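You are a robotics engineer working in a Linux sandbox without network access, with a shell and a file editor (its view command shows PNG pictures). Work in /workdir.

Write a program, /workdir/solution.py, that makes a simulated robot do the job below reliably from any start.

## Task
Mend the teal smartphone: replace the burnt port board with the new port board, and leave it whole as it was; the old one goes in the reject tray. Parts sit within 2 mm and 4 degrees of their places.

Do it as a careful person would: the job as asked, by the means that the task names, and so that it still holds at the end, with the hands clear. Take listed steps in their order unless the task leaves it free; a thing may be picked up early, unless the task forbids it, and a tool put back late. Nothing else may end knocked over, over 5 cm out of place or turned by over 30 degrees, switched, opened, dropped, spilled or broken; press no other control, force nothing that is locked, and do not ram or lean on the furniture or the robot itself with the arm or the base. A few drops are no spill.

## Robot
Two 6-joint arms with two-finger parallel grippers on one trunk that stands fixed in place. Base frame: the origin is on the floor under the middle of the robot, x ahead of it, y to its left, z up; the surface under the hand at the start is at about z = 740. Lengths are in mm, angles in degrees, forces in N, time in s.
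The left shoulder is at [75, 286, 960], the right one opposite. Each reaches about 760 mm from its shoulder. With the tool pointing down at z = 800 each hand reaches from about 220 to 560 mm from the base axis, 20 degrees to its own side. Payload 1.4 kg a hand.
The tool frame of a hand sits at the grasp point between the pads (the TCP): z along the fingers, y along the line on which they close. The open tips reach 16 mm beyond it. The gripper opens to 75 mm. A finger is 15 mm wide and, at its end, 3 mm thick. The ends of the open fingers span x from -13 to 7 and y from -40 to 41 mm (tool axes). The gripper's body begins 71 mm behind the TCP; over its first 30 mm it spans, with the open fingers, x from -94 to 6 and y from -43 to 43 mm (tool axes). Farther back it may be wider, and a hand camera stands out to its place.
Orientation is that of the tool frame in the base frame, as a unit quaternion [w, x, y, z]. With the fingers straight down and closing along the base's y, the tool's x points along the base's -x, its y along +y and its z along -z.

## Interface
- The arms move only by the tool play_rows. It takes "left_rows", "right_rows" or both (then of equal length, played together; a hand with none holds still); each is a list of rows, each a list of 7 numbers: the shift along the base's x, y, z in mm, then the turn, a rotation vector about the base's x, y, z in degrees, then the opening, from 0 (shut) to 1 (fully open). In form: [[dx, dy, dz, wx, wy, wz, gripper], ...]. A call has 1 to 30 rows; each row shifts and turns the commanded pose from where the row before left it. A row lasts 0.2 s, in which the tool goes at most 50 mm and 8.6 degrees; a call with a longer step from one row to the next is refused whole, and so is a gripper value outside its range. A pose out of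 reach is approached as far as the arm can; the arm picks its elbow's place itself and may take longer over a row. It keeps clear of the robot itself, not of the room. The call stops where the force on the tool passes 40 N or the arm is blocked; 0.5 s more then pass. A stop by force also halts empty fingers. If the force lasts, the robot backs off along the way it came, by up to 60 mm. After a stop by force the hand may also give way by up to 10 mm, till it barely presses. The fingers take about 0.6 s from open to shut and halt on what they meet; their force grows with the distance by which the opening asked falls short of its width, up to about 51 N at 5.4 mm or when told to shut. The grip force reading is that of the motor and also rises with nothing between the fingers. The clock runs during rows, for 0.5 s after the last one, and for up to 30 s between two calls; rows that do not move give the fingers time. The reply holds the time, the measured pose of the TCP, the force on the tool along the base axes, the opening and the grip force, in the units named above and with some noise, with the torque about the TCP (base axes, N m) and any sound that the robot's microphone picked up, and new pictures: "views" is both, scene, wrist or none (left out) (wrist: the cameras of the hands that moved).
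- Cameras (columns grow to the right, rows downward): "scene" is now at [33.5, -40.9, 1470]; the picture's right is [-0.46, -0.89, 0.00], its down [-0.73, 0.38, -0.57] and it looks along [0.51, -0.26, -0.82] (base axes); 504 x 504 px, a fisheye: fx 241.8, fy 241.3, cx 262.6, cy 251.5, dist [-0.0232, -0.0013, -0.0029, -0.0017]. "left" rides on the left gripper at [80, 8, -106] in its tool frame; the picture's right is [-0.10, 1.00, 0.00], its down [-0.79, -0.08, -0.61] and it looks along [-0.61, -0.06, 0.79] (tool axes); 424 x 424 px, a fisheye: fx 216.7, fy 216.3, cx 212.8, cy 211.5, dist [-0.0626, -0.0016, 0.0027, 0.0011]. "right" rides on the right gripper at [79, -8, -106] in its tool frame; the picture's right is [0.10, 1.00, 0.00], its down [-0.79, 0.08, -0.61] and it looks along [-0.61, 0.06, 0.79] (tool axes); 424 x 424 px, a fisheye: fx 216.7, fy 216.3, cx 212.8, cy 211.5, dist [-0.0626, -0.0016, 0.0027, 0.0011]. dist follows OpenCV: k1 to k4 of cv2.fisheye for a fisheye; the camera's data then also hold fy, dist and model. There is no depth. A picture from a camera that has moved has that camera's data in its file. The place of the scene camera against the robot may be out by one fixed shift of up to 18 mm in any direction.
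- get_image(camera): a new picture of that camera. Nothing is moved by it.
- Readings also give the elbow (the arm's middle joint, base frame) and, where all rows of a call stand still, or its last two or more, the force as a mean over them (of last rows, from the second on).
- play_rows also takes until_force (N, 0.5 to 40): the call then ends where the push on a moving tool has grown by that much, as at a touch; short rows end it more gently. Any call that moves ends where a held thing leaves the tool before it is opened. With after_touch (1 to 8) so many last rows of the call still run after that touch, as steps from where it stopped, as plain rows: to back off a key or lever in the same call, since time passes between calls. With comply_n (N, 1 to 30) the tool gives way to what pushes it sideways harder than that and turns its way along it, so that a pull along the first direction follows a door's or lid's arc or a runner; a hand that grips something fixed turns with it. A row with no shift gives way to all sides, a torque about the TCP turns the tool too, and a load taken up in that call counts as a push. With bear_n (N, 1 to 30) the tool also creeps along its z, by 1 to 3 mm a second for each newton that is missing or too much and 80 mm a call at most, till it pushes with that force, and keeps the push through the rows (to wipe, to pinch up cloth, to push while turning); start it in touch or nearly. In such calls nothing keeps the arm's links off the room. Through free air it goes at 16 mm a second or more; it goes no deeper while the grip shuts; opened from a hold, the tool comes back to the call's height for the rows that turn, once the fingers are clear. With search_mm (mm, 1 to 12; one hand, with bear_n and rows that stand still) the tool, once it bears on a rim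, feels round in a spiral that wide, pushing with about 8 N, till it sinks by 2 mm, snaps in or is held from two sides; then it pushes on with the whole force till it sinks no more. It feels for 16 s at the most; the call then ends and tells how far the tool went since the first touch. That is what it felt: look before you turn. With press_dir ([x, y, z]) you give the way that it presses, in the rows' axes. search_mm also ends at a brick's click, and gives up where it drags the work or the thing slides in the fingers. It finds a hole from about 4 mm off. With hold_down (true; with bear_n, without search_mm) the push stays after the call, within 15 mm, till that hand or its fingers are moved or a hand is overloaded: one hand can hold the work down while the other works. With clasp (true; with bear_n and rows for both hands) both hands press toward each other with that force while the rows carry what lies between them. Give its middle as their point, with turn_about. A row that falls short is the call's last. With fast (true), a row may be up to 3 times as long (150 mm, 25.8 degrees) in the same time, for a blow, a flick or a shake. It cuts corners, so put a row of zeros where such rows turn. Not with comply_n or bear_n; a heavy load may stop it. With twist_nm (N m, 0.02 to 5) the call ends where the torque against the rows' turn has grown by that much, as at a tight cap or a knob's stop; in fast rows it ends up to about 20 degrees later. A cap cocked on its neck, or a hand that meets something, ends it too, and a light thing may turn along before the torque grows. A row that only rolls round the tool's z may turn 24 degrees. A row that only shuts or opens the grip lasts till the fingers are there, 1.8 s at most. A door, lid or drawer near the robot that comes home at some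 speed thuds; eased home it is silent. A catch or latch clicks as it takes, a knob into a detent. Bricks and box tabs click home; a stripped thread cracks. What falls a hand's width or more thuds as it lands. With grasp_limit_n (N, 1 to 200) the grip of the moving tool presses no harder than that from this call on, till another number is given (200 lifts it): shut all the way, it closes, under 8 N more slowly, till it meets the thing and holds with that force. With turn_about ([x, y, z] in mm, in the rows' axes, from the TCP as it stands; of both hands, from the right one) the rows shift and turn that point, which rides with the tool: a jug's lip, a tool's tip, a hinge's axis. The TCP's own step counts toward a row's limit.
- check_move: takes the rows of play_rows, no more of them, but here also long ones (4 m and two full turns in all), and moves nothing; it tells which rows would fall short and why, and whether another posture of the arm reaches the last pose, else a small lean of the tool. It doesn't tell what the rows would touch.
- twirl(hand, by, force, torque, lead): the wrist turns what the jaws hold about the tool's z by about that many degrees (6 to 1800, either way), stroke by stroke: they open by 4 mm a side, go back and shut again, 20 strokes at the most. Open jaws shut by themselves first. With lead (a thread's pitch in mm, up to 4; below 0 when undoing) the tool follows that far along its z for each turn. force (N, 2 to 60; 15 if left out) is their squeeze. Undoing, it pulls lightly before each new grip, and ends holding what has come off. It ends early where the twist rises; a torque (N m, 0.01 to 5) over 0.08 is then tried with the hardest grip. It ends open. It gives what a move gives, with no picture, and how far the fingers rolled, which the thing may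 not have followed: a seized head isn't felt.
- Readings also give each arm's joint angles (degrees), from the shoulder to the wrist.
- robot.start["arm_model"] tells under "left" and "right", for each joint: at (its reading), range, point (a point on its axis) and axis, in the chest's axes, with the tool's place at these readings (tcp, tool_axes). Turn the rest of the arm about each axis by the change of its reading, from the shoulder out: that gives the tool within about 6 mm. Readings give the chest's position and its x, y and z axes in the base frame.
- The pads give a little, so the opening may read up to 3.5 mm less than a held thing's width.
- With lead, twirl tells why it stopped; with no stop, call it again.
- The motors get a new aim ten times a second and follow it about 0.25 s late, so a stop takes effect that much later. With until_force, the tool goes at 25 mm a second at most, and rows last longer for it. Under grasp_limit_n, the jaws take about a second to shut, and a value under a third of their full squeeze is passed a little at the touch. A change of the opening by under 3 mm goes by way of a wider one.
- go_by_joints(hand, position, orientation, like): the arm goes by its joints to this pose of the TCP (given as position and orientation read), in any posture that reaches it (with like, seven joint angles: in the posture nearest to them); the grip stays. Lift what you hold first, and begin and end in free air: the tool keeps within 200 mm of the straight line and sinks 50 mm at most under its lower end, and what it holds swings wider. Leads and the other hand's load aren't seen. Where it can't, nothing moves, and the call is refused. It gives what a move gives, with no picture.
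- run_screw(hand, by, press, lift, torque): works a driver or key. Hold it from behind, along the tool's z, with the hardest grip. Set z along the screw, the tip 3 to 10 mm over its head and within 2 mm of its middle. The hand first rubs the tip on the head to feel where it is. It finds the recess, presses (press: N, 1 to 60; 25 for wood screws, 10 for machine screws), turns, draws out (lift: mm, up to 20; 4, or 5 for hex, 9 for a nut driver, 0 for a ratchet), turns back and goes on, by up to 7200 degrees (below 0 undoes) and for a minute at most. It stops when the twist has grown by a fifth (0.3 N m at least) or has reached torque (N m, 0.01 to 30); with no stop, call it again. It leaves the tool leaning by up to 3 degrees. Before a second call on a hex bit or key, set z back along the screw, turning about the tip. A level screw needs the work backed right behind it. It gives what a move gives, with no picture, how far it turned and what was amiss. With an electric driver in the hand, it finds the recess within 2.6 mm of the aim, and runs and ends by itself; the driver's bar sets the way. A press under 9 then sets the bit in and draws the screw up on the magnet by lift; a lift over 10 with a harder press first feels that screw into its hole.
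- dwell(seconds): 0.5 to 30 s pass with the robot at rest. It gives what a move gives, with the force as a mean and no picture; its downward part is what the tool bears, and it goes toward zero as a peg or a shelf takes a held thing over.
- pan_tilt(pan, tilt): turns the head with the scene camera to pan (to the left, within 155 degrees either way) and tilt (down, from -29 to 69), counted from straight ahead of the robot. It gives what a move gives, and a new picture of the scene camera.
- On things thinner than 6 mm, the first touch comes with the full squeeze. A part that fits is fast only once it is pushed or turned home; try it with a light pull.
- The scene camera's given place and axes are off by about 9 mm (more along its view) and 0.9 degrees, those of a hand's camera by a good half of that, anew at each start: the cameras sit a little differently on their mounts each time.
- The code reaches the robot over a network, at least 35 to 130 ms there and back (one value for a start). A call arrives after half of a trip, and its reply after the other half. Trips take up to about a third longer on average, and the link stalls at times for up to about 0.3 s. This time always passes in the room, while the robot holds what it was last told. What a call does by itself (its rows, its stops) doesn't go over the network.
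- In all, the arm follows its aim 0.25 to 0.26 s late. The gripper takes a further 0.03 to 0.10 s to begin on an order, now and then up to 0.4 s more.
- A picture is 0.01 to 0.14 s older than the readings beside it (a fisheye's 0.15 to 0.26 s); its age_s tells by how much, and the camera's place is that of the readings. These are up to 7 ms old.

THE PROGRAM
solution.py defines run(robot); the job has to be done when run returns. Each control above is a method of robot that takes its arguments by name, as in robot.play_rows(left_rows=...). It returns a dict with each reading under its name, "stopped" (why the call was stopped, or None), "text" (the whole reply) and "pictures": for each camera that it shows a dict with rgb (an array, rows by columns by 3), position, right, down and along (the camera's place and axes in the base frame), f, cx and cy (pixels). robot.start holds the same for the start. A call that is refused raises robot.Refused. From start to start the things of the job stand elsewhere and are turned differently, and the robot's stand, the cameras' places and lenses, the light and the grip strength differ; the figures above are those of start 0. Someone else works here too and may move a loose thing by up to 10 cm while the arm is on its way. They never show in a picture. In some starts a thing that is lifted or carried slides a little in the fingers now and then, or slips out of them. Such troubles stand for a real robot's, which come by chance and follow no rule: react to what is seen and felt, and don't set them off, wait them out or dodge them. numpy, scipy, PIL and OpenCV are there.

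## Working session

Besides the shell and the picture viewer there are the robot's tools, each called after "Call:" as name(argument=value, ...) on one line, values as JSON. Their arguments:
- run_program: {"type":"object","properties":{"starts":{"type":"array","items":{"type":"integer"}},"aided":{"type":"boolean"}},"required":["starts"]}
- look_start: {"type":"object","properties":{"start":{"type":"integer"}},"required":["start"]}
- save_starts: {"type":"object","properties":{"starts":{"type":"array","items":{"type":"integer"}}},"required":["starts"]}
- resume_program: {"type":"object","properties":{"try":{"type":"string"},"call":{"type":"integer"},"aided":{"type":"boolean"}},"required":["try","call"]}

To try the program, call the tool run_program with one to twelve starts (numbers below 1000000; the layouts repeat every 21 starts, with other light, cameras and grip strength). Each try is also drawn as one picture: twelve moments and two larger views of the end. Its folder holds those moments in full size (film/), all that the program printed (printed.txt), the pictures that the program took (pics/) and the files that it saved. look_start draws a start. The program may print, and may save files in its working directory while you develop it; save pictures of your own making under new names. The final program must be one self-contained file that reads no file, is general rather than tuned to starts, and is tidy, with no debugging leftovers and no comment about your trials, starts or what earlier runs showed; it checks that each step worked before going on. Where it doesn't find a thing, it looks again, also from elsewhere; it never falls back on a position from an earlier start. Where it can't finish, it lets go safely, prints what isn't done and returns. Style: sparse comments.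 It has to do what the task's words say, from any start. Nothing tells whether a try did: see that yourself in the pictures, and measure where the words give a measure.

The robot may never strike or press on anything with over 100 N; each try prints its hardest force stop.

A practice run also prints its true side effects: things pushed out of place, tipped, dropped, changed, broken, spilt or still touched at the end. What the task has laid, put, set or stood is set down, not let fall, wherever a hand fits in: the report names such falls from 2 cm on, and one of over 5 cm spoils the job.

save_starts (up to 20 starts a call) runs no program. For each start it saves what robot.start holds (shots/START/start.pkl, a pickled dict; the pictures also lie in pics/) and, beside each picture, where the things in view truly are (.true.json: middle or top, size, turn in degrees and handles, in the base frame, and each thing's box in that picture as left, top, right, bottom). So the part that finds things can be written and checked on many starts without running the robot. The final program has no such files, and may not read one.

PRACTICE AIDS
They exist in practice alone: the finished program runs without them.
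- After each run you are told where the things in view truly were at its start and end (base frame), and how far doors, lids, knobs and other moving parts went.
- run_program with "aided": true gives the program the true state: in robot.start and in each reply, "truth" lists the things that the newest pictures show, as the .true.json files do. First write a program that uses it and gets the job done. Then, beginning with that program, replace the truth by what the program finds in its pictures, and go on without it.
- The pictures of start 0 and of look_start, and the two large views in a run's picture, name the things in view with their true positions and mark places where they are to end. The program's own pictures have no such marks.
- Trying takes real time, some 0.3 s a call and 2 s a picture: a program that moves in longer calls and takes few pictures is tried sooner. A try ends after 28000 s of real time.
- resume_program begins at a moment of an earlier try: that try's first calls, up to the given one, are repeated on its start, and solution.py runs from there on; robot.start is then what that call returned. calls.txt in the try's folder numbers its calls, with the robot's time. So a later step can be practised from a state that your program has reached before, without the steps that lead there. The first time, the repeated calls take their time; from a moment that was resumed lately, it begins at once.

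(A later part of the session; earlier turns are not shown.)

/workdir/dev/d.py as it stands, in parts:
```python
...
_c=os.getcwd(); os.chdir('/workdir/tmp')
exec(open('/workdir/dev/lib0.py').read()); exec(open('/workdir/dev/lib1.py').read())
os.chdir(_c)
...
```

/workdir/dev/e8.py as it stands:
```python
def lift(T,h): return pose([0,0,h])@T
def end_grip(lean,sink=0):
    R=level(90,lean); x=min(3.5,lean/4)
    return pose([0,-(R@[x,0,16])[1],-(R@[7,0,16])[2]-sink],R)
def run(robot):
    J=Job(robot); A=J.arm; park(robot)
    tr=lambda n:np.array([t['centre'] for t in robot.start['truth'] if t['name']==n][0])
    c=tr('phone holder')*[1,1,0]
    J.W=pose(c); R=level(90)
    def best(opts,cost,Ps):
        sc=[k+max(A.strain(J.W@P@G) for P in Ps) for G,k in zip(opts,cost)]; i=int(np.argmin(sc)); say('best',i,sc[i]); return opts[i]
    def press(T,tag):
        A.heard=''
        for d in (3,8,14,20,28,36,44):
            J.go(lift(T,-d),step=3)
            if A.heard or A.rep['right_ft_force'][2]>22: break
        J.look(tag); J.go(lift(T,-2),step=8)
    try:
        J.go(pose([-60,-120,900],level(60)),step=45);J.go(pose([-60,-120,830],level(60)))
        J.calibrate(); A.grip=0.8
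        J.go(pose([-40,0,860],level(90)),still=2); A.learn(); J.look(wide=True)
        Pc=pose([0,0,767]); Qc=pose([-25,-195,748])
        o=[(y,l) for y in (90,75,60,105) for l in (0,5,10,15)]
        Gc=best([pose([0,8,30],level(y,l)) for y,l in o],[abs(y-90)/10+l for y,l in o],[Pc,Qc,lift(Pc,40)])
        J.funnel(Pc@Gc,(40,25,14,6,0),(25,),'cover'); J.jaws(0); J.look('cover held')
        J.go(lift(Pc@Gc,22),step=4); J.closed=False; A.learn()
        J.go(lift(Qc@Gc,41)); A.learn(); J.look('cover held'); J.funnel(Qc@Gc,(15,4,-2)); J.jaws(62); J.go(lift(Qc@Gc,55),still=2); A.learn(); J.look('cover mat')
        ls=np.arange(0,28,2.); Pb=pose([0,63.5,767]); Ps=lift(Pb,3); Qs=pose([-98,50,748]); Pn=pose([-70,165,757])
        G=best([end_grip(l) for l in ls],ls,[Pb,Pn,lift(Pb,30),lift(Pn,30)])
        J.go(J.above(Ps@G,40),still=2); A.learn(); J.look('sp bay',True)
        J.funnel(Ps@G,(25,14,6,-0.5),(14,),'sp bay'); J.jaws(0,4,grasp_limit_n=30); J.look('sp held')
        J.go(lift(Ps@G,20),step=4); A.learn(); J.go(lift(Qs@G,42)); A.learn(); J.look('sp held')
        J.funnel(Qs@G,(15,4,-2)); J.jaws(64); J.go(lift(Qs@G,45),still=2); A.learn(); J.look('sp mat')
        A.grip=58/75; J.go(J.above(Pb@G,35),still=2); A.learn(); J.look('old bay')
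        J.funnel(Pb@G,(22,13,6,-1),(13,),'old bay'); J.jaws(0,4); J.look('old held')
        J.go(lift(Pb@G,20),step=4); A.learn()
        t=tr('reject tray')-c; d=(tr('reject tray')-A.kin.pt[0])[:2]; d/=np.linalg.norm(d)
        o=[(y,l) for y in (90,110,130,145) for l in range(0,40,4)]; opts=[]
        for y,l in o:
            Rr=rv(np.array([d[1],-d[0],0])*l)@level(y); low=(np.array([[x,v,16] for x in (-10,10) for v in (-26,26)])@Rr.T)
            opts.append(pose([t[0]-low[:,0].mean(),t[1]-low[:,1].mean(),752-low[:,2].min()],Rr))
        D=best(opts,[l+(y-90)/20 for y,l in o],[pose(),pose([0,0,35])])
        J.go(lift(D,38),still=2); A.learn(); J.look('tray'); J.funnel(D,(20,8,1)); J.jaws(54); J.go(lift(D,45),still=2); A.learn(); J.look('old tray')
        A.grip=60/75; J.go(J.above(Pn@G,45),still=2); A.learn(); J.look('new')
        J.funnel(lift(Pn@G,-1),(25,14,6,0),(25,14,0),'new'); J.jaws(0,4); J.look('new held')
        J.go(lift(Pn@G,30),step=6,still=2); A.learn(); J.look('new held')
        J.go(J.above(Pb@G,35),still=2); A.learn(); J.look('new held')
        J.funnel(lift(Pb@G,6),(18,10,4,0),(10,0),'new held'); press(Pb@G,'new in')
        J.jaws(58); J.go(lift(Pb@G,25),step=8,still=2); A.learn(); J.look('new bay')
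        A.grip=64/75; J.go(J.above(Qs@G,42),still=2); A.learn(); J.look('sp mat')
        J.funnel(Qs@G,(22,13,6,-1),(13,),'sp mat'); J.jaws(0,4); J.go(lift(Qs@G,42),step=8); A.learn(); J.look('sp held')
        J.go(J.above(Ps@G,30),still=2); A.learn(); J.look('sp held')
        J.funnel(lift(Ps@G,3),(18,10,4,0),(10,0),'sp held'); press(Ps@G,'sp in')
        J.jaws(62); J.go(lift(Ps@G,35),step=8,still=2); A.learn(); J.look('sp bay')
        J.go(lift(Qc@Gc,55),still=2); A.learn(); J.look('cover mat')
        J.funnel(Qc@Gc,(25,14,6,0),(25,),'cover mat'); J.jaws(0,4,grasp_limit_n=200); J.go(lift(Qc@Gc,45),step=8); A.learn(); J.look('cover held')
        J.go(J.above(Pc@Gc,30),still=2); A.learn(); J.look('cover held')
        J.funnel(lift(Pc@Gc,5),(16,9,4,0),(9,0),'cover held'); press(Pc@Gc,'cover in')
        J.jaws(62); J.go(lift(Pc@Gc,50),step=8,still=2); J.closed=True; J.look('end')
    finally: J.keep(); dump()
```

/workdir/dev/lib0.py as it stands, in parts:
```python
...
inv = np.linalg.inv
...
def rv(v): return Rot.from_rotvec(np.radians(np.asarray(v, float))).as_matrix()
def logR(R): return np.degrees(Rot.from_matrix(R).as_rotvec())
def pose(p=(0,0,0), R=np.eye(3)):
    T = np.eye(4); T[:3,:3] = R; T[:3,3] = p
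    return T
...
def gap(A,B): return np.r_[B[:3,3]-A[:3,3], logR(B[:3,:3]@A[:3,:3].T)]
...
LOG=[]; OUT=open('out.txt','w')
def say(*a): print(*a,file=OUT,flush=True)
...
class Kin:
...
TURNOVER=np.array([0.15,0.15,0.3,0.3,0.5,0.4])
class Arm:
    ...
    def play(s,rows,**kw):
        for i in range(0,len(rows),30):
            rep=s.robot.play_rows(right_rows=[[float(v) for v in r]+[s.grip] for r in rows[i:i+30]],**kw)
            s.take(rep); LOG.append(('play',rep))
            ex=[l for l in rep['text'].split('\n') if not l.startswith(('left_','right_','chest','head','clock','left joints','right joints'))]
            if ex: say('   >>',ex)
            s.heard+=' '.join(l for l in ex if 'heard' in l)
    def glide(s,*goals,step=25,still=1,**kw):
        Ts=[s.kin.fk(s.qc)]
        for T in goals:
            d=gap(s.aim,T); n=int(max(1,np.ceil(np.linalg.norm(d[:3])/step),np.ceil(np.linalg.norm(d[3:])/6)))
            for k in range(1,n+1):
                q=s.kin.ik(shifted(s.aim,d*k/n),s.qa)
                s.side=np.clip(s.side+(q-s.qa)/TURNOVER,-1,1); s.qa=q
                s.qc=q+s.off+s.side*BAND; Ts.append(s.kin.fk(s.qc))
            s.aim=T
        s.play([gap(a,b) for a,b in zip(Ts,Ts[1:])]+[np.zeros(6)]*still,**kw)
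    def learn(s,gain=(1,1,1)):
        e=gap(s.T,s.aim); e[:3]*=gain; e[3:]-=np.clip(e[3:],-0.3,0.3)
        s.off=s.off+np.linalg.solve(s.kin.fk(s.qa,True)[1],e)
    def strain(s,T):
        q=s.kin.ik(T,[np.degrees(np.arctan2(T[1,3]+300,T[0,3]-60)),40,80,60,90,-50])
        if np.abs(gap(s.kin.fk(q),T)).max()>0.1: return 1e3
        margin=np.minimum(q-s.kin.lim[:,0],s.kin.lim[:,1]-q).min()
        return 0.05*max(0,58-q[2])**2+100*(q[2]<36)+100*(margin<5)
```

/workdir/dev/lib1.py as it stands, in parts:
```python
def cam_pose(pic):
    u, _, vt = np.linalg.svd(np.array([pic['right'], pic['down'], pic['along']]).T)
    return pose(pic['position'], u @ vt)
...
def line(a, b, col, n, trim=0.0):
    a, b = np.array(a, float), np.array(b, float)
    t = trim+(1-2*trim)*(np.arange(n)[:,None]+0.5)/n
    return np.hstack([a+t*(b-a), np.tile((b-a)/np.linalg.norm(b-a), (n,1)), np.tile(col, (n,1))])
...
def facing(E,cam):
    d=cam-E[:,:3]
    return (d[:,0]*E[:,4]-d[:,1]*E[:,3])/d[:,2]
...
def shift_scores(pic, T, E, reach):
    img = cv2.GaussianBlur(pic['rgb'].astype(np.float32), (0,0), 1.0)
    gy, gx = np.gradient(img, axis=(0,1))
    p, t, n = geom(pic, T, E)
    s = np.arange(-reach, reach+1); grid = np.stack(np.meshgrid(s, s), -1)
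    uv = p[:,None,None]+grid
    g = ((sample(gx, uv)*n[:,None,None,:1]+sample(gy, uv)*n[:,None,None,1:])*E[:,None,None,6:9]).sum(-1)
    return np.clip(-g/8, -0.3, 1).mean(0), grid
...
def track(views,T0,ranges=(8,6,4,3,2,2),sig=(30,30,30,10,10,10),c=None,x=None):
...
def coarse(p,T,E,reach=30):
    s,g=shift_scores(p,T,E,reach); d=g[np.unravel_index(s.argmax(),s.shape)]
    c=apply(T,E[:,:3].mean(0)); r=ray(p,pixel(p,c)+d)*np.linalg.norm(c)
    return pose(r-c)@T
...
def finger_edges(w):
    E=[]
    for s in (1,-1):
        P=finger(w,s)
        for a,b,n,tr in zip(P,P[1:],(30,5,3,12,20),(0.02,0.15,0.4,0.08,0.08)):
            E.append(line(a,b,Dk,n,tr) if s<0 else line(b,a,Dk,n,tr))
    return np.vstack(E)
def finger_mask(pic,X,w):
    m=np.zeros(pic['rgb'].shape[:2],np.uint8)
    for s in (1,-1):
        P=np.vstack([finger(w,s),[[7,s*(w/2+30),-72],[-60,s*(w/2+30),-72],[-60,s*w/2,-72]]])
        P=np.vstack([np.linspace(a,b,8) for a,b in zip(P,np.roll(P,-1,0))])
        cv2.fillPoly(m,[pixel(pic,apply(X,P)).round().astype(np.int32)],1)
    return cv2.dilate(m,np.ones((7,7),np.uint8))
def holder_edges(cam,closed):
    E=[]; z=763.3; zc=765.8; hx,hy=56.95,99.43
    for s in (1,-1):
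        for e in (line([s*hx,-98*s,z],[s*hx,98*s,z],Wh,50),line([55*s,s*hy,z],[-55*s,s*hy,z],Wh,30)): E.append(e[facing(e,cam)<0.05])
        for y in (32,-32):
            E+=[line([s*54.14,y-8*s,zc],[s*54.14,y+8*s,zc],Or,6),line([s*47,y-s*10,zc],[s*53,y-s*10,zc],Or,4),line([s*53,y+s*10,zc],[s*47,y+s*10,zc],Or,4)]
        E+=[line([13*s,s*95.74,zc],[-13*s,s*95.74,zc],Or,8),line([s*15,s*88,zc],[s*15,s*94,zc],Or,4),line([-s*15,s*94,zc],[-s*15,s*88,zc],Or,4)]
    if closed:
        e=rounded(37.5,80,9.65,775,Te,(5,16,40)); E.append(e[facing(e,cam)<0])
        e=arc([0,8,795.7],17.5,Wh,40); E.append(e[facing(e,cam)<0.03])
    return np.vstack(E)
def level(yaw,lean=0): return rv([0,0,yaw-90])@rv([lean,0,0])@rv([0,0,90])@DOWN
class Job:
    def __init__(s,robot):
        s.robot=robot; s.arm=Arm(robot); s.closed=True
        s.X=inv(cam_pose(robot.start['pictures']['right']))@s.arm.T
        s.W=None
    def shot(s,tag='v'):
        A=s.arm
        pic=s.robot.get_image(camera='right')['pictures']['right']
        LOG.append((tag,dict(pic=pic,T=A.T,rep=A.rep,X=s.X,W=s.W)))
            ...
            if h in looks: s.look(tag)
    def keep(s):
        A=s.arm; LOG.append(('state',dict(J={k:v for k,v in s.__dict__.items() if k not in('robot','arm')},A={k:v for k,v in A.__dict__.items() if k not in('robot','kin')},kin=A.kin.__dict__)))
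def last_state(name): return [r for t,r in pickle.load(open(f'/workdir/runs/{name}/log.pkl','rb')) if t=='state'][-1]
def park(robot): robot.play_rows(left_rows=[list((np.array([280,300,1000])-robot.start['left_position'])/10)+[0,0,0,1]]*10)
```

View /workdir/tmp/a.png

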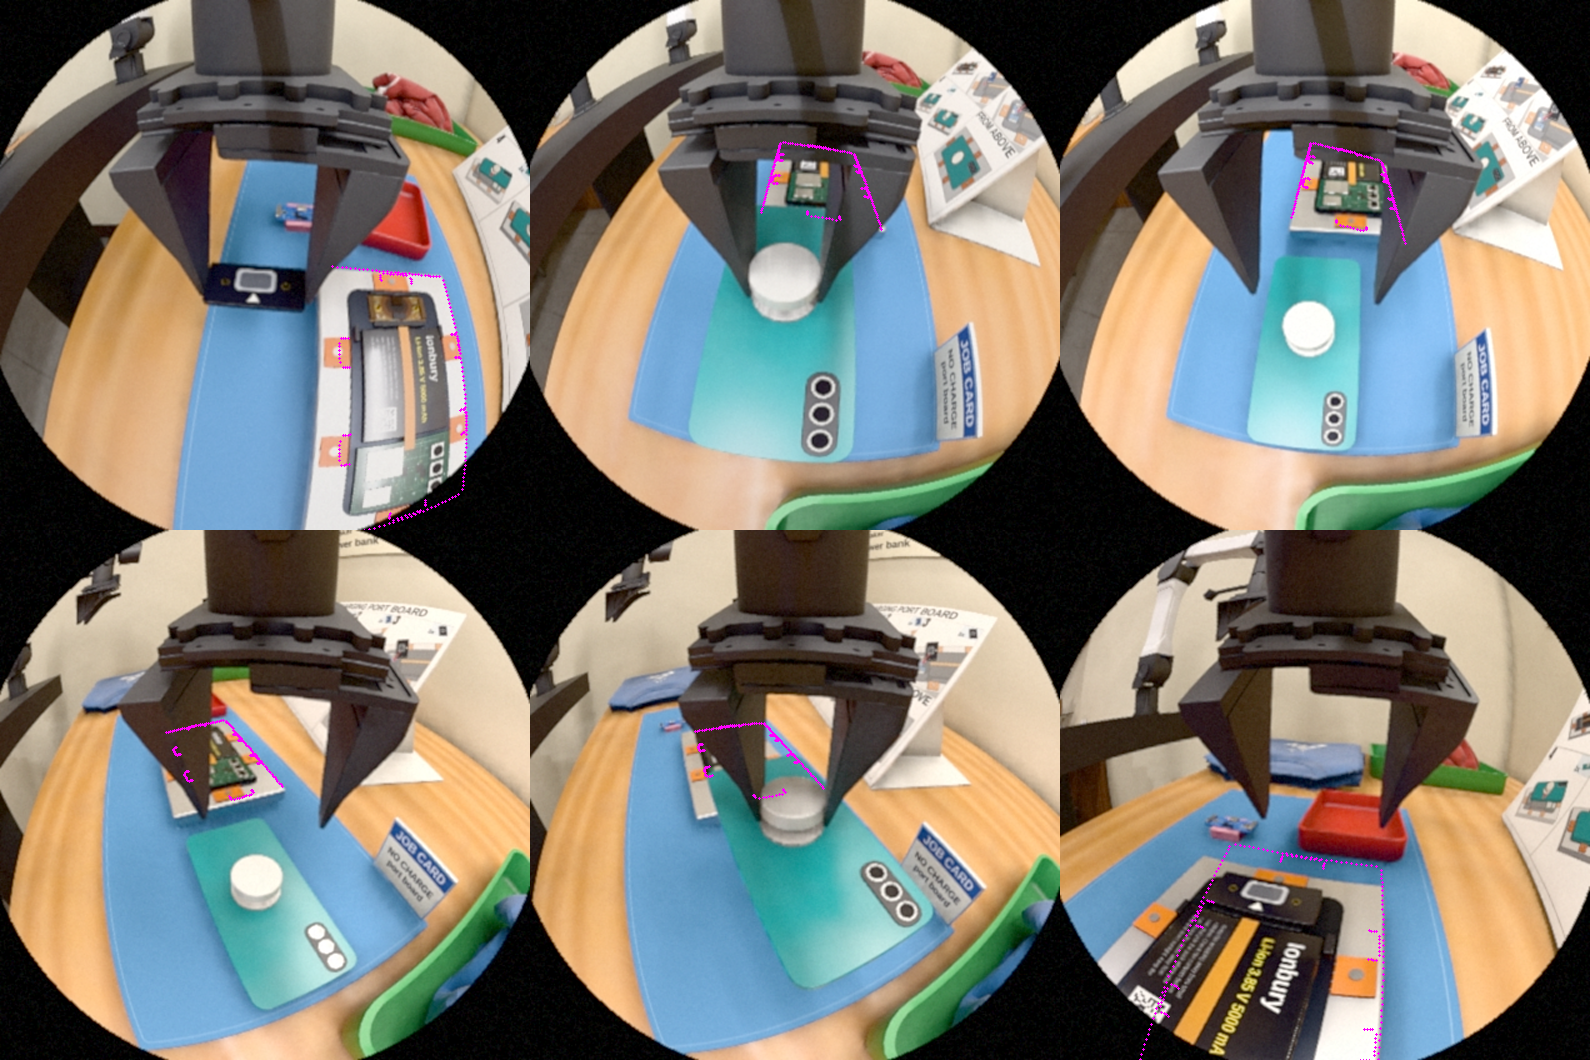

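```bash
cd /workdir; python - <<'EOF'
s=open('dev/lib0.py').read()
s=s.replace("def glide(s,*goals,step=25,still=1,**kw):","def glide(s,*goals,step=25,still=1,flip=True,**kw):")
s=s.replace("s.side=np.clip(s.side+(q-s.qa)/TURNOVER,-1,1); s.qa=q","s.side=np.clip(s.side+flip*(q-s.qa)/TURNOVER,-1,1); s.qa=q")
s=s.replace("def learn(s,gain=(1,1,1)):","def learn(s,gain=0.75):")
open('dev/lib0.py','w').write(s)
s=open('dev/lib1.py').read()
s=s.replace("""for e in (line([s*hx,-98*s,z],[s*hx,98*s,z],Wh,50),line([55*s,s*hy,z],[-55*s,s*hy,z],Wh,30)): E.append(e[facing(e,cam)<0.05])""",
"""for e in (line([s*hx,-98*s,z],[s*hx,98*s,z],Wh,50),line([55*s,s*hy,z],[-55*s,s*hy,z],Wh,30)):
            e[facing(e,cam)>0,2]=748.5; E.append(e)""")
a=s.index('class Job:'); b=s.index('    def keep(s)')
s=s[:a]+'''def lift(T,h): return pose([0,0,h])@T
def spin(a): return rv([0,0,a])
class Job:
    def __init__(s,robot):
        s.robot=robot; s.arm=Arm(robot); s.closed=True
        s.X=inv(cam_pose(robot.start['pictures']['right']))@s.arm.T
        s.H=None; s.dz=0.; s.tilt=np.eye(3)
    def heading(s,T):
        d=T[:2,3]-s.arm.kin.pt[0,:2]
        return spin(np.degrees(np.arctan2(d[1],d[0])))
    def tool(s):
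        B=s.arm.T; Z=s.heading(B)
        return pose(B[:3,3]+[0,0,s.dz],Z@s.tilt@Z.T@B[:3,:3])
    def reading(s,T):
        Z=s.heading(T)
        return pose(T[:3,3]-[0,0,s.dz],Z@s.tilt.T@Z.T@T[:3,:3])
    def shot(s,tag='v'):
        A=s.arm
        pic=s.robot.get_image(camera='right')['pictures']['right']
        LOG.append((tag,dict(pic=pic,T=A.T,rep=A.rep,X=s.X,tool=s.tool(),Hw=s.H)))
        return pic
    def jaws(s,w,rows=3,**kw):
        s.arm.grip=float(np.clip(w/75,0,1)); s.arm.play([np.zeros(6)]*rows,**kw)
    def calibrate(s):
        V=[]
        for w in (75,42,10):
            s.jaws(w); V.append((s.shot('f'),finger_edges(s.arm.rep['right_width'])))
        best=(-9,)
        for dz in (-8,-4,0,4,8):
            sc=[shift_scores(p,pose([0,0,dz])@s.X,E,20) for p,E in V]
            t=sum(a for a,_ in sc); i=np.unravel_index(t.argmax(),t.shape)
            if t[i]>best[0]: best=(t[i],np.r_[sc[0][1][i]*140/217,dz])
        s.X,g=track(V,s.X,(6,4,3,2,2),[3.3]*3+[0.35]*3,inv(s.X)[:3,3],np.r_[s.X[:3,:3].T@best[1],0,0,0])
        say('calib',g,inv(s.X)[:3,3])
    def look(s,tag='v',wide=False):
        pic=s.shot(tag); pic['mask']=finger_mask(pic,s.X,s.arm.rep['right_width'])
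        T=s.X@inv(s.tool())@s.H; E=holder_edges(inv(T)[:3,3],s.closed)
        T=coarse(pic,T,E,35 if wide else 12)
        T,g=track([(pic,E)],T,c=np.array([0,0,770.]))
        O=inv(T)@s.X; B=s.arm.T; was=inv(s.H)@s.tool()
        say('look',tag,round(g,2),gap(was,O))
        LOG[-1][1].update(H=T)
        if g>0.8:
            Y=spin(-logR(O[:3,:3]@B[:3,:3].T)[2]); Z=s.heading(B)
            s.H=pose((B[:3,3]-Y@O[:3,3])*[1,1,0],Y); s.dz=O[2,3]-B[2,3]; s.tilt=Z.T@Y@O[:3,:3]@B[:3,:3].T@Z
        return pic
    def go(s,*Ts,**kw):
        s.arm.glide(*[s.reading(s.H@T) for T in Ts],**kw); r=s.arm.rep
        say('go',Ts[-1][:3,3].round(1),gap(Ts[-1],inv(s.H)@s.tool()),r['right_ft_force'][2],r['right_width'],r['clock'])
    def above(s,T,h,slant=0.35):
        return pose(s.H[:3,:3].T@s.heading(s.H@T)@[0,-slant*h,h])@T
    def funnel(s,T,hs,looks=(),tag='v'):
        for i,h in enumerate(hs):
            s.go(s.above(T,h),step=4,still=1,flip=i==0)
            if h>=0: s.arm.learn()
            if h in looks: s.look(tag)
'''+s[b:]
s=s.replace("def last_state","""def revive(robot,st):
    J=Job.__new__(Job); J.robot=robot; A=J.arm=Arm.__new__(Arm); A.robot=robot
    A.kin=Kin.__new__(Kin); A.kin.__dict__.update(st['kin']); J.__dict__.update(st['J']); A.__dict__.update(st['A'])
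    return J
def last_state""")
open('dev/lib1.py','w').write(s)
s=open('dev/e8.py').read()
s=s.replace("def lift(T,h): return pose([0,0,h])@T\n","").replace("J.W=pose(c)","J.H=pose(c)").replace("A.strain(J.W@P@G)","A.strain(J.reading(J.H@P@G))")
s=s.replace("A.learn(); J.look('cover held'); J.funnel(Qc","A.learn(); J.shot('cover held'); J.funnel(Qc").replace("J.look('cover mat')","J.shot('cover mat')").replace("J.funnel(Qc@Gc,(25,14,6,0),(25,),'cover mat')","J.funnel(Qc@Gc,(25,14,6,0))").replace("step=8); A.learn(); J.look('cover held')","step=8); A.learn(); J.shot('cover held')")
s=s.replace("J.look('tray')","J.shot('tray')").replace("J.look('old tray')","J.shot('old tray')")
s=s.replace("A.learn(); J.look('new')","A.learn(); J.shot('new'); J.go(pose([-70,235,800],level(90,30)),still=2); J.shot('new'); J.go(pose([-70,245,775],level(90,35)),still=2); J.shot('new'); J.go(pose([-70,235,810],level(90,30)),J.above(Pn@G,45))")
s=s.replace("J.funnel(lift(Pn@G,-1),(25,14,6,0),(25,14,0),'new'); J.jaws(0,4); J.look('new held')","J.funnel(lift(Pn@G,-1),(25,14)); J.shot('new'); J.funnel(lift(Pn@G,-1),(6,0)); J.shot('new'); J.jaws(0,4); J.shot('new held')")
s=s.replace("J.go(lift(Pn@G,30),step=6,still=2); A.learn(); J.look('new held')","J.go(lift(Pn@G,30),step=6,still=2); A.learn(); J.shot('new held')")
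open('dev/e8.py','w').write(s)
EOF
cat dev/lib0.py dev/lib1.py dev/e8.py > solution.py
```

```text
(no output)
```

Call:
run_program(starts=[5,10], aided=true)

```text
start 5: the program ran to its end; ended at 189 s after 159 calls; force stops 0; side effects: none; picture: runs/012_start5/film.png
truly, at the start (base frame, mm): new port board middle [335.0, 50.0, 759.0], turned -90.0 degrees; back cover middle [405.0, -115.0, 782.0], turned -90.0 degrees; scrap top [440.0, 90.0, 752.0], turned -90.0 degrees; phone holder middle [405.0, -115.0, 761.0], turned -90.0 degrees; blue job board middle [385.0, -115.0, 772.0], turned -90.0 degrees; reject tray middle [440.0, 90.0, 759.0], turned -90.0 degrees; folded blue t-shirt middle [301.0, 399.0, 769.0], turned -179.0 degrees; folded blue t-shirt middle [305.0, 393.0, 749.0], turned 179.0 degrees; blue t-shirt middle [512.0, -545.0, 796.0], its own corners (two of the hem, then the upper outer ends) [[449.0, -605.0, 745.0], [497.0, -598.0, 745.0], [631.0, -550.0, 745.0], [512.0, -640.0, 745.0]], the middle of its top edge [579.0, -540.0, 815.0], 11% lying open; phone repair leaflet middle [691.0, -18.0, 873.0], turned -90.0 degrees; wash tub middle [521.0, -545.0, 762.0], turned 90.0 degrees
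truly, at the end (base frame, mm): new port board middle [407.0, -48.0, 775.0], turned -91.0 degrees; back cover middle [406.0, -115.0, 785.0], turned -90.0 degrees; burnt port board middle [441.0, 88.0, 754.0], turned -35.0 degrees; scrap top [440.0, 90.0, 752.0], turned -90.0 degrees; phone holder middle [405.0, -115.0, 761.0], turned -90.0 degrees; blue job board middle [385.0, -115.0, 772.0], turned -90.0 degrees; reject tray middle [440.0, 90.0, 759.0], turned -90.0 degrees; folded blue t-shirt middle [301.0, 399.0, 769.0], turned -179.0 degrees; folded blue t-shirt middle [305.0, 393.0, 749.0], turned 179.0 degrees; phone repair leaflet middle [691.0, -18.0, 873.0], turned -90.0 degrees; red t-shirt middle [600.0, 449.0, 788.0], its own corners (two of the hem, then the upper outer ends) [[714.0, 400.0, 746.0], [594.0, 406.0, 746.0], [616.0, 357.0, 746.0], [697.0, 487.0, 777.0]], the middle of its top edge [652.0, 464.0, 824.0], 12% lying open; wash tub middle [602.0, 458.0, 762.0], turned 90.0 degrees; blue t-shirt middle [512.0, -545.0, 796.0], its own corners (two of the hem, then the upper outer ends) [[449.0, -605.0, 745.0], [497.0, -598.0, 745.0], [631.0, -550.0, 745.0], [512.0, -640.0, 745.0]], the middle of its top edge [579.0, -540.0, 815.0], 11% lying open

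start 10: the program ran to its end; ended at 192 s after 160 calls; force stops 1, the hardest at 40 N; side effects: ph holder was pushed out of place; wash tub0 was pushed out of place; picture: runs/012_start10/film.png
truly, at the start (base frame, mm): new port board middle [335.0, -50.0, 759.0], turned -90.0 degrees; back cover middle [405.0, -215.0, 782.0], turned -90.0 degrees; scrap top [440.0, -10.0, 752.0], turned -90.0 degrees; phone holder middle [405.0, -215.0, 761.0], turned -90.0 degrees; blue job board middle [385.0, -215.0, 772.0], turned -90.0 degrees; reject tray middle [440.0, -10.0, 759.0], turned -90.0 degrees; folded blue t-shirt middle [301.0, 299.0, 769.0], turned -179.0 degrees; folded blue t-shirt middle [305.0, 293.0, 749.0], turned 179.0 degrees; phone repair leaflet middle [681.0, -141.0, 873.0], turned -103.0 degrees
truly, at the end (base frame, mm): new port board middle [361.0, -343.0, 775.0], turned -88.0 degrees; speaker box middle [308.0, -165.0, 750.0], turned -90.0 degrees; back cover middle [338.0, -590.0, 754.0], turned -88.0 degrees; burnt port board middle [450.0, -18.0, 754.0], turned -70.0 degrees; scrap top [444.0, -12.0, 752.0], turned -90.0 degrees; blue job board middle [385.0, -218.0, 772.0], turned -90.0 degrees; reject tray middle [444.0, -12.0, 759.0], turned -90.0 degrees; phone holder middle [365.0, -408.0, 761.0], turned -88.0 degrees; folded blue t-shirt middle [301.0, 299.0, 769.0], turned -179.0 degrees; folded blue t-shirt middle [305.0, 293.0, 749.0], turned 179.0 degrees; phone repair leaflet middle [681.0, -141.0, 873.0], turned -103.0 degrees; red t-shirt middle [600.0, 349.0, 788.0], its own corners (two of the hem, then the upper outer ends) [[714.0, 300.0, 746.0], [594.0, 306.0, 746.0], [616.0, 257.0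, 746.0], [697.0, 387.0, 777.0]], the middle of its top edge [652.0, 364.0, 824.0], 12% lying open; wash tub middle [602.0, 358.0, 762.0], turned 90.0 degrees
```

```bash
cd /workdir; cat runs/012_start5/out.txt | cut -c1-130 | sed 's/  */ /g'
```

```text
go [ -60. -120. 900.] [-0.3 0.3 0.3 0.1 0.06 -0.25] -0.1 75.0 5.3
go [ -60. -120. 830.] [-1.1 -0.7 -0.5 -0.02 0.26 0.26] 1.4 75.0 6.7
calib 0.8904761904761904 [ 77.92 1.28 -112.49]
go [-40. 0. 860.] [-1.2 -1.8 -3. -0.41 0.73 0.16] -0.6 60.2 13.3
look v 0.99 [ 2.26 -0.82 0.57 -1.29 -0.91 0.16]
best 0 0.0
go [ 6.9 -4.2 837. ] [-1.65 -0.93 0.17 -0.45 -0.1 0.32] 0.1 60.2 17.0
go [ 4.3 0.4 822. ] [ 3.13 -0.49 2.67 -0.04 -0.19 0.32] 0.8 60.2 18.6
look cover 0.99 [-0.49 0. 0.2 -0.1 -0.04 0.22]
go [ 2.4 3.7 811. ] [ 3.5 0.16 2.77 0.28 -0.49 0.23] 1.9 60.2 20.1
go [ 1. 6.2 803. ] [ 1.88 -0.09 1.07 0.45 -0.5 0.07] 0.6 60.2 21.4
go [ 0. 8. 797.] [-0.49 -0.74 -1.33 -0.03 0.3 0.38] 1.1 60.2 22.6
look cover held 0.96 [ 0.61 -0.96 -0.51 0.01 -0.04 -0.23]
 >> ['heard: pop']
go [ 0. 8. 819.] [-5.18 1.39 -5.43 -0.26 0.32 0.31] -2.9 33.5 26.1
go [ -25. -187. 819.] [ 0.93 0.34 2.57 -0.07 -0.15 -0.01] -1.1 33.5 28.5
go [ -25. -192.2 793. ] [-0.66 1.58 -3.13 0.09 0.36 -0.18] 1.5 33.5 30.7
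go [ -25. -188.4 782. ] [-0.46 -1.77 0.17 0.09 0.36 -0.18] 0.9 33.5 32.1
go [ -25. -186.3 776. ] [-0.06 -1.17 -1.13 0.09 0.51 0.14] 0.5 33.5 33.3
go [ -25. -187. 833.] [ 0.34 -0.27 2.27 0.25 -0.14 -0.01] -3.2 61.5 36.2
best 0 0.0
go [ 8.3 52.2 826. ] [-1.98 1.9 -2.03 0.39 0.3 -0.17] 0.9 61.5 39.3
look sp bay 0.99 [ 0.15 0.67 -0.62 0.08 0.18 0.23]
go [ 5.2 56.5 811. ] [1.03 0.82 2.84 0.64 0.31 0.06] 1.5 61.5 41.1
go [ 2.9 59.6 800. ] [ 0.7 0.31 0.64 0.16 0.29 -0.27] 1.3 61.5 42.4
look sp bay 1.0 [ 0.01 -0.57 -0.38 -0.28 -0.13 0.01]
go [ 1.2 61.8 792. ] [ 0.06 -0.04 0.06 0.06 -0.01 -0.09] 2.7 61.5 43.9
go [ -0.1 63.6 785.5] [ 0.6 -0.37 -0.14 -0.1 0.15 -0.1 ] 1.4 61.5 45.1
look sp held 0.98 [ 0.25 -0.32 -0.14 0.03 0.07 -0.07]
 >> ['heard: pop']
go [ 0. 63.5 806. ] [-2.35 -0.37 -3.38 -0.23 0.37 -0.01] -1.1 51.5 48.9
go [-98. 50. 806.] [ 0.22 1.19 3.32 0.17 0.1 -0. ] -0.5 51.5 50.5
look sp held 0.93 [0.53 0.45 0.36 0.02 0.51 0.04]
go [-94.3 46.3 779. ] [ 0.89 1.21 -1.42 0.02 0.47 -0.53] 2.0 51.5 52.8
go [-97. 49. 768.] [ 2.69 -1.24 -0.52 -0.22 -0.26 -0.28] 2.3 51.5 54.2
go [-98.5 50.5 762. ] [ 1.26 -1.76 2.28 -0.38 -0.43 0.05] 4.2 51.5 55.4
go [-98. 50. 809.] [ 0.87 -2.66 -0.42 -0.39 -0.42 0.21] -1.5 63.5 58.5
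look sp mat 0.91 [ 0.06 0.28 0.38 -0.08 -0.12 -0.1 ]
go [ 7.3 53.6 818. ] [-3.19 3.95 -0.64 -0.64 -0.26 -0.06] 0.6 57.5 60.6
look old bay 0.97 [-1.9 1.99 -0.2 0.06 -0.55 0.37]
go [ 4.6 57.3 805. ] [ 2.72 2.44 4.75 0.39 -0.96 0.16] 1.5 57.5 62.3
go [ 2.7 59.8 796. ] [ 1.48 0.47 -0.15 0.3 -0.07 0.31] 1.4 57.5 63.6
look old bay 0.98 [ 0.67 -1.4 -0.02 -0.1 0.33 -0.23]
go [ 1.2 61.8 789. ] [ 1.2 -2.82 -3.47 0.37 0.09 0.09] 0.3 57.5 65.1
go [ -0.2 63.8 782. ] [ 0.14 -2.01 1.03 0.29 0.16 0.09] 1.4 57.5 66.3
look old held 1.0 [ 0.24 -1.59 -0.35 -0.14 -0.23 -0.07]
go [ 0. 63.5 803. ] [-2.64 -2.43 -3.31 -0.32 0.56 -0.16] -1.9 45.5 70.3
best 32 14.243485708027622
go [ 33.4 203.4 809.6] [-3.03 0.26 2.95 -0.34 0.22 -0.03] 0.1 45.5 73.5
go [ 38.5 198.6 791.6] [ 0.03 0.95 0.65 -0.09 -0.08 -0.17] 0.0 45.5 75.3
go [ 35.5 201.5 779.6] [ 2.56 -0.06 1.95 0.01 -0.12 -0.02] 1.0 45.5 76.9
go [ 33.7 203.2 772.6] [ 2.13 -1.86 1.85 0.01 -0.13 0.09] 2.1 45.5 78.1
go [ 33.4 203.4 816.6] [-1.92 -1.53 -9.45 -0.7 0.68 0.22] -1.4 54.5 80.8
go [-57.5 155.4 818. ] [-2.82 2.81 2.99 0.24 -0.21 -0.14] -0.3 60.5 83.9
go [-70. 235. 800.] [ 0.73 0.28 1.29 0.37 -0.36 0.25] -1.6 60.5 85.9
go [-70. 245. 775.] [ 1.96 1.28 4.59 0.29 -0.45 0.02] 1.4 60.5 87.4
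go [-57.5 155.4 818. ] [ 0.59 1.43 -0.81 0.38 -0.04 0.18] 0.1 60.5 89.6
go [-63.1 159.7 797. ] [ 1.12 0.94 1.99 0.65 -0.14 0.03] 1.4 60.5 91.6
go [-66.1 162. 786. ] [ 0.27 1.27 0.49 0.5 -0.31 0.19] 0.6 60.5 93.0
go [-68.3 163.7 778. ] [-0.21 -1.34 -2.21 -0.06 -0.08 0.02] 0.3 60.5 94.4
go [-70. 165. 772.] [-1.15 -0.94 0.39 -0.13 -0. 0.02] 1.2 60.5 95.6
go [-70. 165. 803.] [-0.46 0.07 -2.01 -0.46 -0. 0.17] -1.4 45.5 99.9
go [ 7.3 53.7 818. ] [ 3.23 -1.01 0.79 -0.44 -0.43 -0.06] -0.3 45.5 102.1
look new held 0.83 [-1.5 2.69 -0.34 0.21 0.24 0.24]
go [ 3.7 58.4 807. ] [-0.46 1.45 2.44 0.03 -0.29 0.42] 0.9 45.5 103.6
go [ 2.1 60.7 799. ] [-0.71 -0.32 0.34 0.11 -0.38 0.1 ] 1.3 45.5 105.0
look new held 0.99 [ 1.59 -2.21 0.49 0.04 -0.22 -0.18]
go [ 0.8 62.4 793. ] [-3.29 -2.66 -2.77 -0.56 0.28 0.07] 0.7 45.5 106.5
go [ 0. 63.5 789. ] [-0.19 1.23 -1.37 -0.23 0.11 0.07] 0.4 45.5 107.7
look new held 0.99 [ 0.2 0.06 -0.07 -0.04 -0.1 -0.05]
go [ 0. 63.5 780. ] [ 1.4 2.2 3.86 -0.11 -0.15 0.02] 2.7 45.5 109.1
go [ 0. 63.5 775. ] [ 1.4 2.4 8.56 -0.11 -0.15 0.02] 4.8 45.5 110.3
go [ 0. 63.5 769. ] [ 1.4 2.4 14.36 -0.11 -0.15 0.02] 6.6 45.5 111.5
go [ 0. 63.5 763. ] [ 1.8 1.9 20.06 -0.03 -0.23 0.03] 9.6 45.5 112.7
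go [ 0. 63.5 755. ] [ 2.1 2. 27.66 -0.03 -0.23 0.03] 12.7 45.5 114.0
go [ 0. 63.5 747. ] [ 2. 1.8 35.16 -0.2 -0.23 -0.06] 14.9 45.5 115.4
go [ 0. 63.5 739. ] [ 2.1 2.1 42.26 -0.28 -0.47 0.03] 17.3 45.5 116.8
look new in 1.0 [-0.57 0.13 2.57 -0.16 0.03 0.07]
go [ 0. 63.5 781. ] [ 2.53 1.65 6.13 -0.27 -0.44 -0.07] -0.3 45.5 118.7
go [ 0. 63.5 808. ] [ 2.14 1.14 0.73 -0.52 -0.2 -0.07] -1.8 57.5 121.8
look new bay 0.99 [-0.73 1.35 -3.28 0.07 0.14 0.2 ]
go [-87.7 39.5 806. ] [ 2.76 1.95 2.84 0.54 -0.27 -0.03] -1.0 63.5 123.7
look sp mat 0.84 [-2.64 -0.35 -0.3 -0.68 -1.25 -0.51]
go [-92.7 44.4 786. ] [-2.9 -0.53 -2.76 0.14 0.14 -0.07] 1.8 63.5 125.8
go [-94.9 46.7 777. ] [-2.13 -2.71 -0.46 -0.26 0.38 -0.08] 1.4 63.5 127.2
look sp mat 0.72 [ 0.29 -0.59 -0.61 -0.45 -0.59 -0.29]
go [-96.5 48.5 770. ] [-2.64 -2.38 -2.56 -0.4 0.69 0.32] 0.7 63.5 128.4
go [-98.2 50.3 763. ] [-1.35 -0.36 1.34 -0.21 0.34 -0.08] 0.9 63.5 129.6
go [-98. 50. 806.] [ 2.2 3.6 2.84 0.43 -0.3 0.11] -2.1 51.5 133.6
look sp held 0.77 [-0.12 1.01 -0.63 -0.23 -0.28 -0.3 ]
go [ 6.2 55. 816. ] [ 0.74 -0.32 2.54 0.15 -0.35 -0.22] 0.6 51.5 135.7
look sp held 0.82 [2.19 2.33 1.34 1.02 0.94 0.45]
go [ 3.7 58.4 807. ] [ 0.52 2.44 0.19 0.63 -0.33 -0.09] 1.0 51.5 137.1
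go [ 2.1 60.7 799. ] [ 0.98 0.47 -0.21 0.38 -0.25 0.07] 1.0 51.5 138.5
look sp held 1.0 [ 1.4 -2.58 -0.3 -0.12 0.4 -0.19]
go [ 0.8 62.4 793. ] [ 0.2 -0.13 0.69 0.03 -0.11 0.04] 1.5 51.5 139.8
go [ 0. 63.5 789. ] [-0.08 -0.66 2.89 -0.05 -0.35 0.04] 3.4 51.5 141.0
look sp held 0.99 [-0.13 -0.32 -0.02 0.01 -0.23 -0. ]
go [ 0. 63.5 783. ] [-0.1 -1.18 8.47 -0.04 -0.58 0.04] 6.1 51.5 142.3
go [ 0. 63.5 778. ] [-0.1 -1.28 13.17 -0.2 -0.75 0.04] 8.1 51.5 143.5
go [ 0. 63.5 772. ] [ 0.4 -2.08 18.37 -0.2 -0.58 -0.29] 9.9 51.5 144.6
go [ 0. 63.5 766. ] [-0.2 -1.28 24.27 -0.44 -0.67 -0.12] 13.1 51.5 145.8
go [ 0. 63.5 758. ] [-0.41 -0.98 31.77 -0.52 -0.75 -0.12] 14.8 51.5 147.2
go [ 0. 63.5 750. ] [-0.3 -1.08 39.27 -0.85 -0.91 -0.12] 18.3 51.5 148.6
go [ 0. 63.5 742. ] [-0.1 -1.28 45.87 -1.09 -1. -0.29] 21.1 51.5 149.9
look sp in 1.0 [-0.54 0.67 2.8 -0.1 -0.4 0.22]
go [ 0. 63.5 784. ] [ 0.35 -0.8 9.57 -0.45 -1.15 -0.39] 0.7 51.5 151.8
go [ 0. 63.5 821. ] [-0.24 -1.81 -3.73 -0.78 -0.5 -0.41] -2.3 62.5 155.0
look sp bay 0.99 [-0.79 1.35 -3.39 0.1 0.43 0.06]
go [ -25. -187. 833.] [ 1.83 1.58 -0.51 -0.25 -0.59 -0. ] -0.9 62.5 158.2
go [ -25. -195.7 803. ] [-1.09 -1.1 -0.81 -0.01 -0.13 -0.17] 1.5 62.5 160.7
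go [ -25. -191.9 792. ] [-0.5 -2.94 -1.11 -0.17 0.19 -0.02] 1.0 62.5 162.1
go [ -25. -189.1 784. ] [ 0.67 -0.83 0.79 -0.17 0.16 0.15] 1.6 62.5 163.5
go [ -25. -187. 778.] [ 0.13 1.17 -0.11 -0.09 0.22 0.15] 1.1 62.5 164.6
go [ -25. -187. 823.] [-1.56 0.85 -0.01 0.07 0.39 0.14] -3.9 33.5 168.2
go [ 5.2 -1.1 827. ] [-1.2 4.2 -1.21 0.41 0.21 -0.01] -0.5 33.5 170.8
look cover held 0.81 [-0.07 -0.74 1.57 0.36 -0.28 -0.13]
go [ 2.8 3.1 818. ] [ 0.67 -0.2 1.26 0.12 0.41 0.01] 0.6 33.5 172.3
go [ 1.6 5.3 811. ] [ 3.45 2.99 1.76 0.54 -0.32 0.18] 1.8 33.5 173.5
look cover held 0.83 [ 0.17 -0.65 -0.03 -0.04 0.07 -0.24]
go [ 0.7 6.8 806. ] [-0.71 0.5 -0.48 0.35 -0.1 -0.06] 0.2 33.5 174.8
go [ 0. 8. 802.] [-0.01 -0.31 3.22 0.35 -0.1 -0.22] 2.4 33.5 176.0
look cover held 0.85 [ 0.24 0.01 0.02 -0.06 0.2 0.07]
go [ 0. 8. 794.] [ 0.12 -0.31 10.05 0.05 -0.14 -0.15] 8.6 33.5 177.4
go [ 0. 8. 789.] [-0.08 -0.21 14.65 -0.11 -0.31 -0.15] 10.2 33.5 178.6
go [ 0. 8. 783.] [ 0.23 -0.81 20.45 -0.19 -0.55 -0.15] 12.7 33.5 179.8
go [ 0. 8. 777.] [ 0.43 -1.21 25.95 -0.27 -0.47 -0.31] 14.5 33.5 181.0
go [ 0. 8. 769.] [ 0.63 -2.11 33.35 -0.36 -0.55 -0.31] 20.8 33.5 182.4
go [ 0. 8. 761.] [ 0.33 -1.71 40.85 -0.36 -0.55 -0.31] 22.5 33.5 183.7
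look cover in 0.85 [-0.34 0.53 2.6 -0.1 -0.31 0.16]
go [ 0. 8. 795.] [ 1.1 -2.27 11.95 -0.46 -1.02 -0.31] 4.3 33.5 185.5
go [ 0. 8. 847.] [-2.68 -4.01 -3.35 -0.71 -0.13 -0.41] -1.5 61.5 189.2
look end 0.77 [-0.38 0.88 -3.67 -0.19 0.26 -0.02]
```

```bash
cd /workdir; cat runs/012_start10/out.txt | cut -c1-230 | sed 's/  */ /g' | awk 'NR>=36 && NR<=100'
```

```text
go [-98.4 50.6 762. ] [ 0.6 -1.01 1.31 0.01 0.02 -0.03] 3.5 51.5 55.0
go [-98. 50. 809.] [ 2.29 0.37 1.71 0.1 -0.54 0.14] -1.6 64.4 57.7
look sp mat 0.83 [ 0.34 3.94 0.1 -0.04 0.08 0.18]
go [ 5.3 52.5 818. ] [-2.13 0.17 -1.49 -0.23 -0. 0.07] 0.1 58.4 59.8
look old bay 1.0 [-1.54 -1.65 0.33 -0.01 -0.19 0.11]
go [ 3.4 56.6 805. ] [ 0.94 1.84 0.54 -0.17 -0.28 -0.06] 0.8 58.4 61.4
go [ 2. 59.4 796. ] [ 3.55 2.68 2.84 0.16 -0.76 -0.06] 1.4 58.4 62.8
look old bay 0.99 [ 0.79 -2.85 -0.29 0.01 -0.14 -0.2 ]
go [ 0.9 61.6 789. ] [-0.08 -0.42 0.16 0.23 -0.17 -0.1 ] 1.8 58.4 64.3
go [ -0.2 63.8 782. ] [ 0.47 0.46 1.16 0.31 -0.25 -0.02] 1.8 58.4 65.4
look old held 1.0 [ 1.29 0.03 -0.09 -0.03 0.25 -0.07]
go [ 0. 63.5 803. ] [-3.89 -1.73 -2.83 -0.15 0.55 -0.33] -2.0 45.5 69.2
best 10 1.1067404434658252
go [ 35. 205. 806.] [-0.28 -0.87 0.17 0.11 0.23 -0.33] 0.3 45.5 71.5
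go [ 39.5 199.6 788. ] [-1.21 1.16 1.07 0.12 0.23 0.08] 2.0 45.5 73.3
go [ 36.8 202.8 776. ] [ 1.62 -0.76 0.37 0.21 0.17 0.08] 1.2 45.5 74.9
go [ 35.2 204.7 769. ] [ 1.25 -1.73 0.17 0.11 0.23 0.24] 1.9 45.5 76.1
go [ 35. 205. 813.] [ 0.1 -2.66 -5.53 -0.33 0.8 0.24] -2.2 54.5 78.8
go [-58.8 153.9 818. ] [-1.18 3.67 2.27 0.09 -0.17 0.32] -0.6 60.4 80.8
go [-70. 235. 800.] [-0.52 1.01 1.37 -0.11 -0.2 0.15] -0.5 60.4 83.1
go [-70. 245. 775.] [-0.56 1.32 1.27 -0.06 0.07 0.1 ] 1.8 60.4 84.5
go [-58.8 153.9 818. ] [-1.72 -0.16 -0.83 0.08 0.15 -0.09] -0.3 60.4 86.9
go [-63.8 158.8 797. ] [-0.83 1.45 0.37 -0.01 0.06 -0.01] 1.3 60.4 88.9
go [-66.5 161.6 786. ] [-0.24 -0.15 -0.33 0.07 0.13 -0.01] 1.7 60.4 90.2
go [-68.5 163.5 778. ] [-0.62 -0.72 -0.63 -0.1 0.13 -0.01] 2.0 60.4 91.7
go [-70. 165. 772.] [-0.77 -1.17 -0.73 -0.26 0.28 -0.01] 1.4 60.4 92.8
go [-70. 165. 803.] [ 0.35 0.78 0.27 -0.09 -0.2 -0.09] -2.0 45.5 97.1
go [ 5.4 52.5 818. ] [-0.25 -1.78 0.17 -0.52 0.15 -0.33] -2.7 45.5 99.3
look new held 0.99 [-2.26 2.7 -0.6 0.02 0.01 0.42]
go [ 2.8 57.8 807. ] [ 1. 0.45 -0.13 -0.26 -0.08 0.09] 0.6 45.5 100.8
go [ 1.5 60.4 799. ] [ 1.29 0.79 1.97 -0.18 -0.32 0.17] 2.0 45.5 102.2
look new held 0.99 [ 1.29 -2.39 0.68 0.03 0.11 -0.44]
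go [ 0.6 62.2 793. ] [-0.27 0.46 0.35 0. -0.22 -0.11] 1.6 45.5 103.7
go [ 0. 63.5 789. ] [ 0.04 -0.61 -0.35 0. -0.22 -0.11] 2.1 45.5 104.8
look new held 0.99 [ 0.16 -0.31 0.01 -0.06 -0.1 0.03]
go [ 0. 63.5 780. ] [-0.37 0.76 2.56 -0.07 -0.33 -0.15] 3.8 45.5 106.5
go [ 0. 63.5 775. ] [-0.37 0.76 7.16 -0.07 -0.33 -0.15] 6.4 45.5 107.7
go [ 0. 63.5 769. ] [-0.57 0.65 12.86 -0.22 -0.49 0.01] 10.0 45.5 108.8
go [ 0. 63.5 763. ] [-0.57 0.65 18.56 -0.31 -0.41 0.01] 11.9 45.5 110.0
go [ 0. 63.5 755. ] [ 0.26 -0.01 25.86 -0.3 -0.41 -0.15] 17.2 45.5 111.3
go [ 0. 63.5 747. ] [ 0.15 0.28 33.46 -0.46 -0.58 -0.15] 19.9 45.5 112.7
go [ 0. 63.5 739. ] [-0.05 0.17 40.76 -0.63 -0.42 -0.31] 23.0 45.5 114.1
look new in 0.99 [-0.2 0.75 3.01 -0.09 -0.17 0.33]
go [ 0. 63.5 781. ] [ 0.7 0.07 5.57 -0.55 -0.58 -0.14] -1.0 45.5 115.9
go [ 0. 63.5 808. ] [-0.36 -0.78 -0.73 -0.56 -0.26 -0.23] -1.9 57.4 118.9
look new bay 1.0 [-0.44 1.41 -3.76 0.1 0.14 0.09]
go [-90. 37.6 806. ] [ 1.92 0.71 1.1 0.4 -0.37 0.02] -0.8 63.4 120.7
look sp mat 0.81 [-3.44 2.94 -0.57 -0.75 -1.12 -0.51]
go [-94. 43.4 786. ] [-1.34 -0.29 -1.36 0.19 0.05 -0.26] 1.3 63.4 122.6
go [-95.6 46.1 777. ] [ 0.64 -1.66 1.64 0.03 -0.12 -0.18] 3.1 63.4 124.0
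look sp mat 0.75 [ 0.78 -0.36 0.5 0.03 -0.14 -0.27]
go [-96.9 48.2 770. ] [ 1.48 -2.87 7.64 -0.85 -0.71 -0.09] 9.1 63.4 125.2
go [-98.2 50.3 763. ] [ 2.44 -4.58 13.44 -1.57 -1.13 -0.25] 19.4 63.4 126.4
 >> ['stops so far: 1, the hardest at 40 N', 'stopped in row 1 (right hand): the force on the tool passed its limit at 40 N (the readings are from after the stop); the commanded pose is now the measured one']
 >> ['stops so far: 1, the hardest at 40 N']
go [-98. 50. 806.] [ 8.86 3.3 7.44 0.64 -1.83 -0.64] -1.1 0.0 129.6
look sp held 0.89 [0.21 1.39 0.46 0.23 0.18 0.1 ]
 >> ['stops so far: 1, the hardest at 40 N']
go [ 4.5 54. 816. ] [ 1.42 1.91 -3.4 0.08 -0.32 -0.32] 0.3 0.0 131.7
look sp held 1.0 [ 2.17 -3.12 1.08 0.72 0.69 0.25]
 >> ['stops so far: 1, the hardest at 40 N']
go [ 2.8 57.8 807. ] [-0.97 0.47 -0.72 0.23 0.11 -0.06] 0.5 0.0 133.3
 >> ['stops so far: 1, the hardest at 40 N']
go [ 1.5 60.4 799. ] [ 0.75 0.38 1.68 0.23 -0.05 -0.06] 1.1 0.0 134.7
look sp held 1.0 [ 0.97 -2.39 -0.42 0.08 0.15 -0.28]
```

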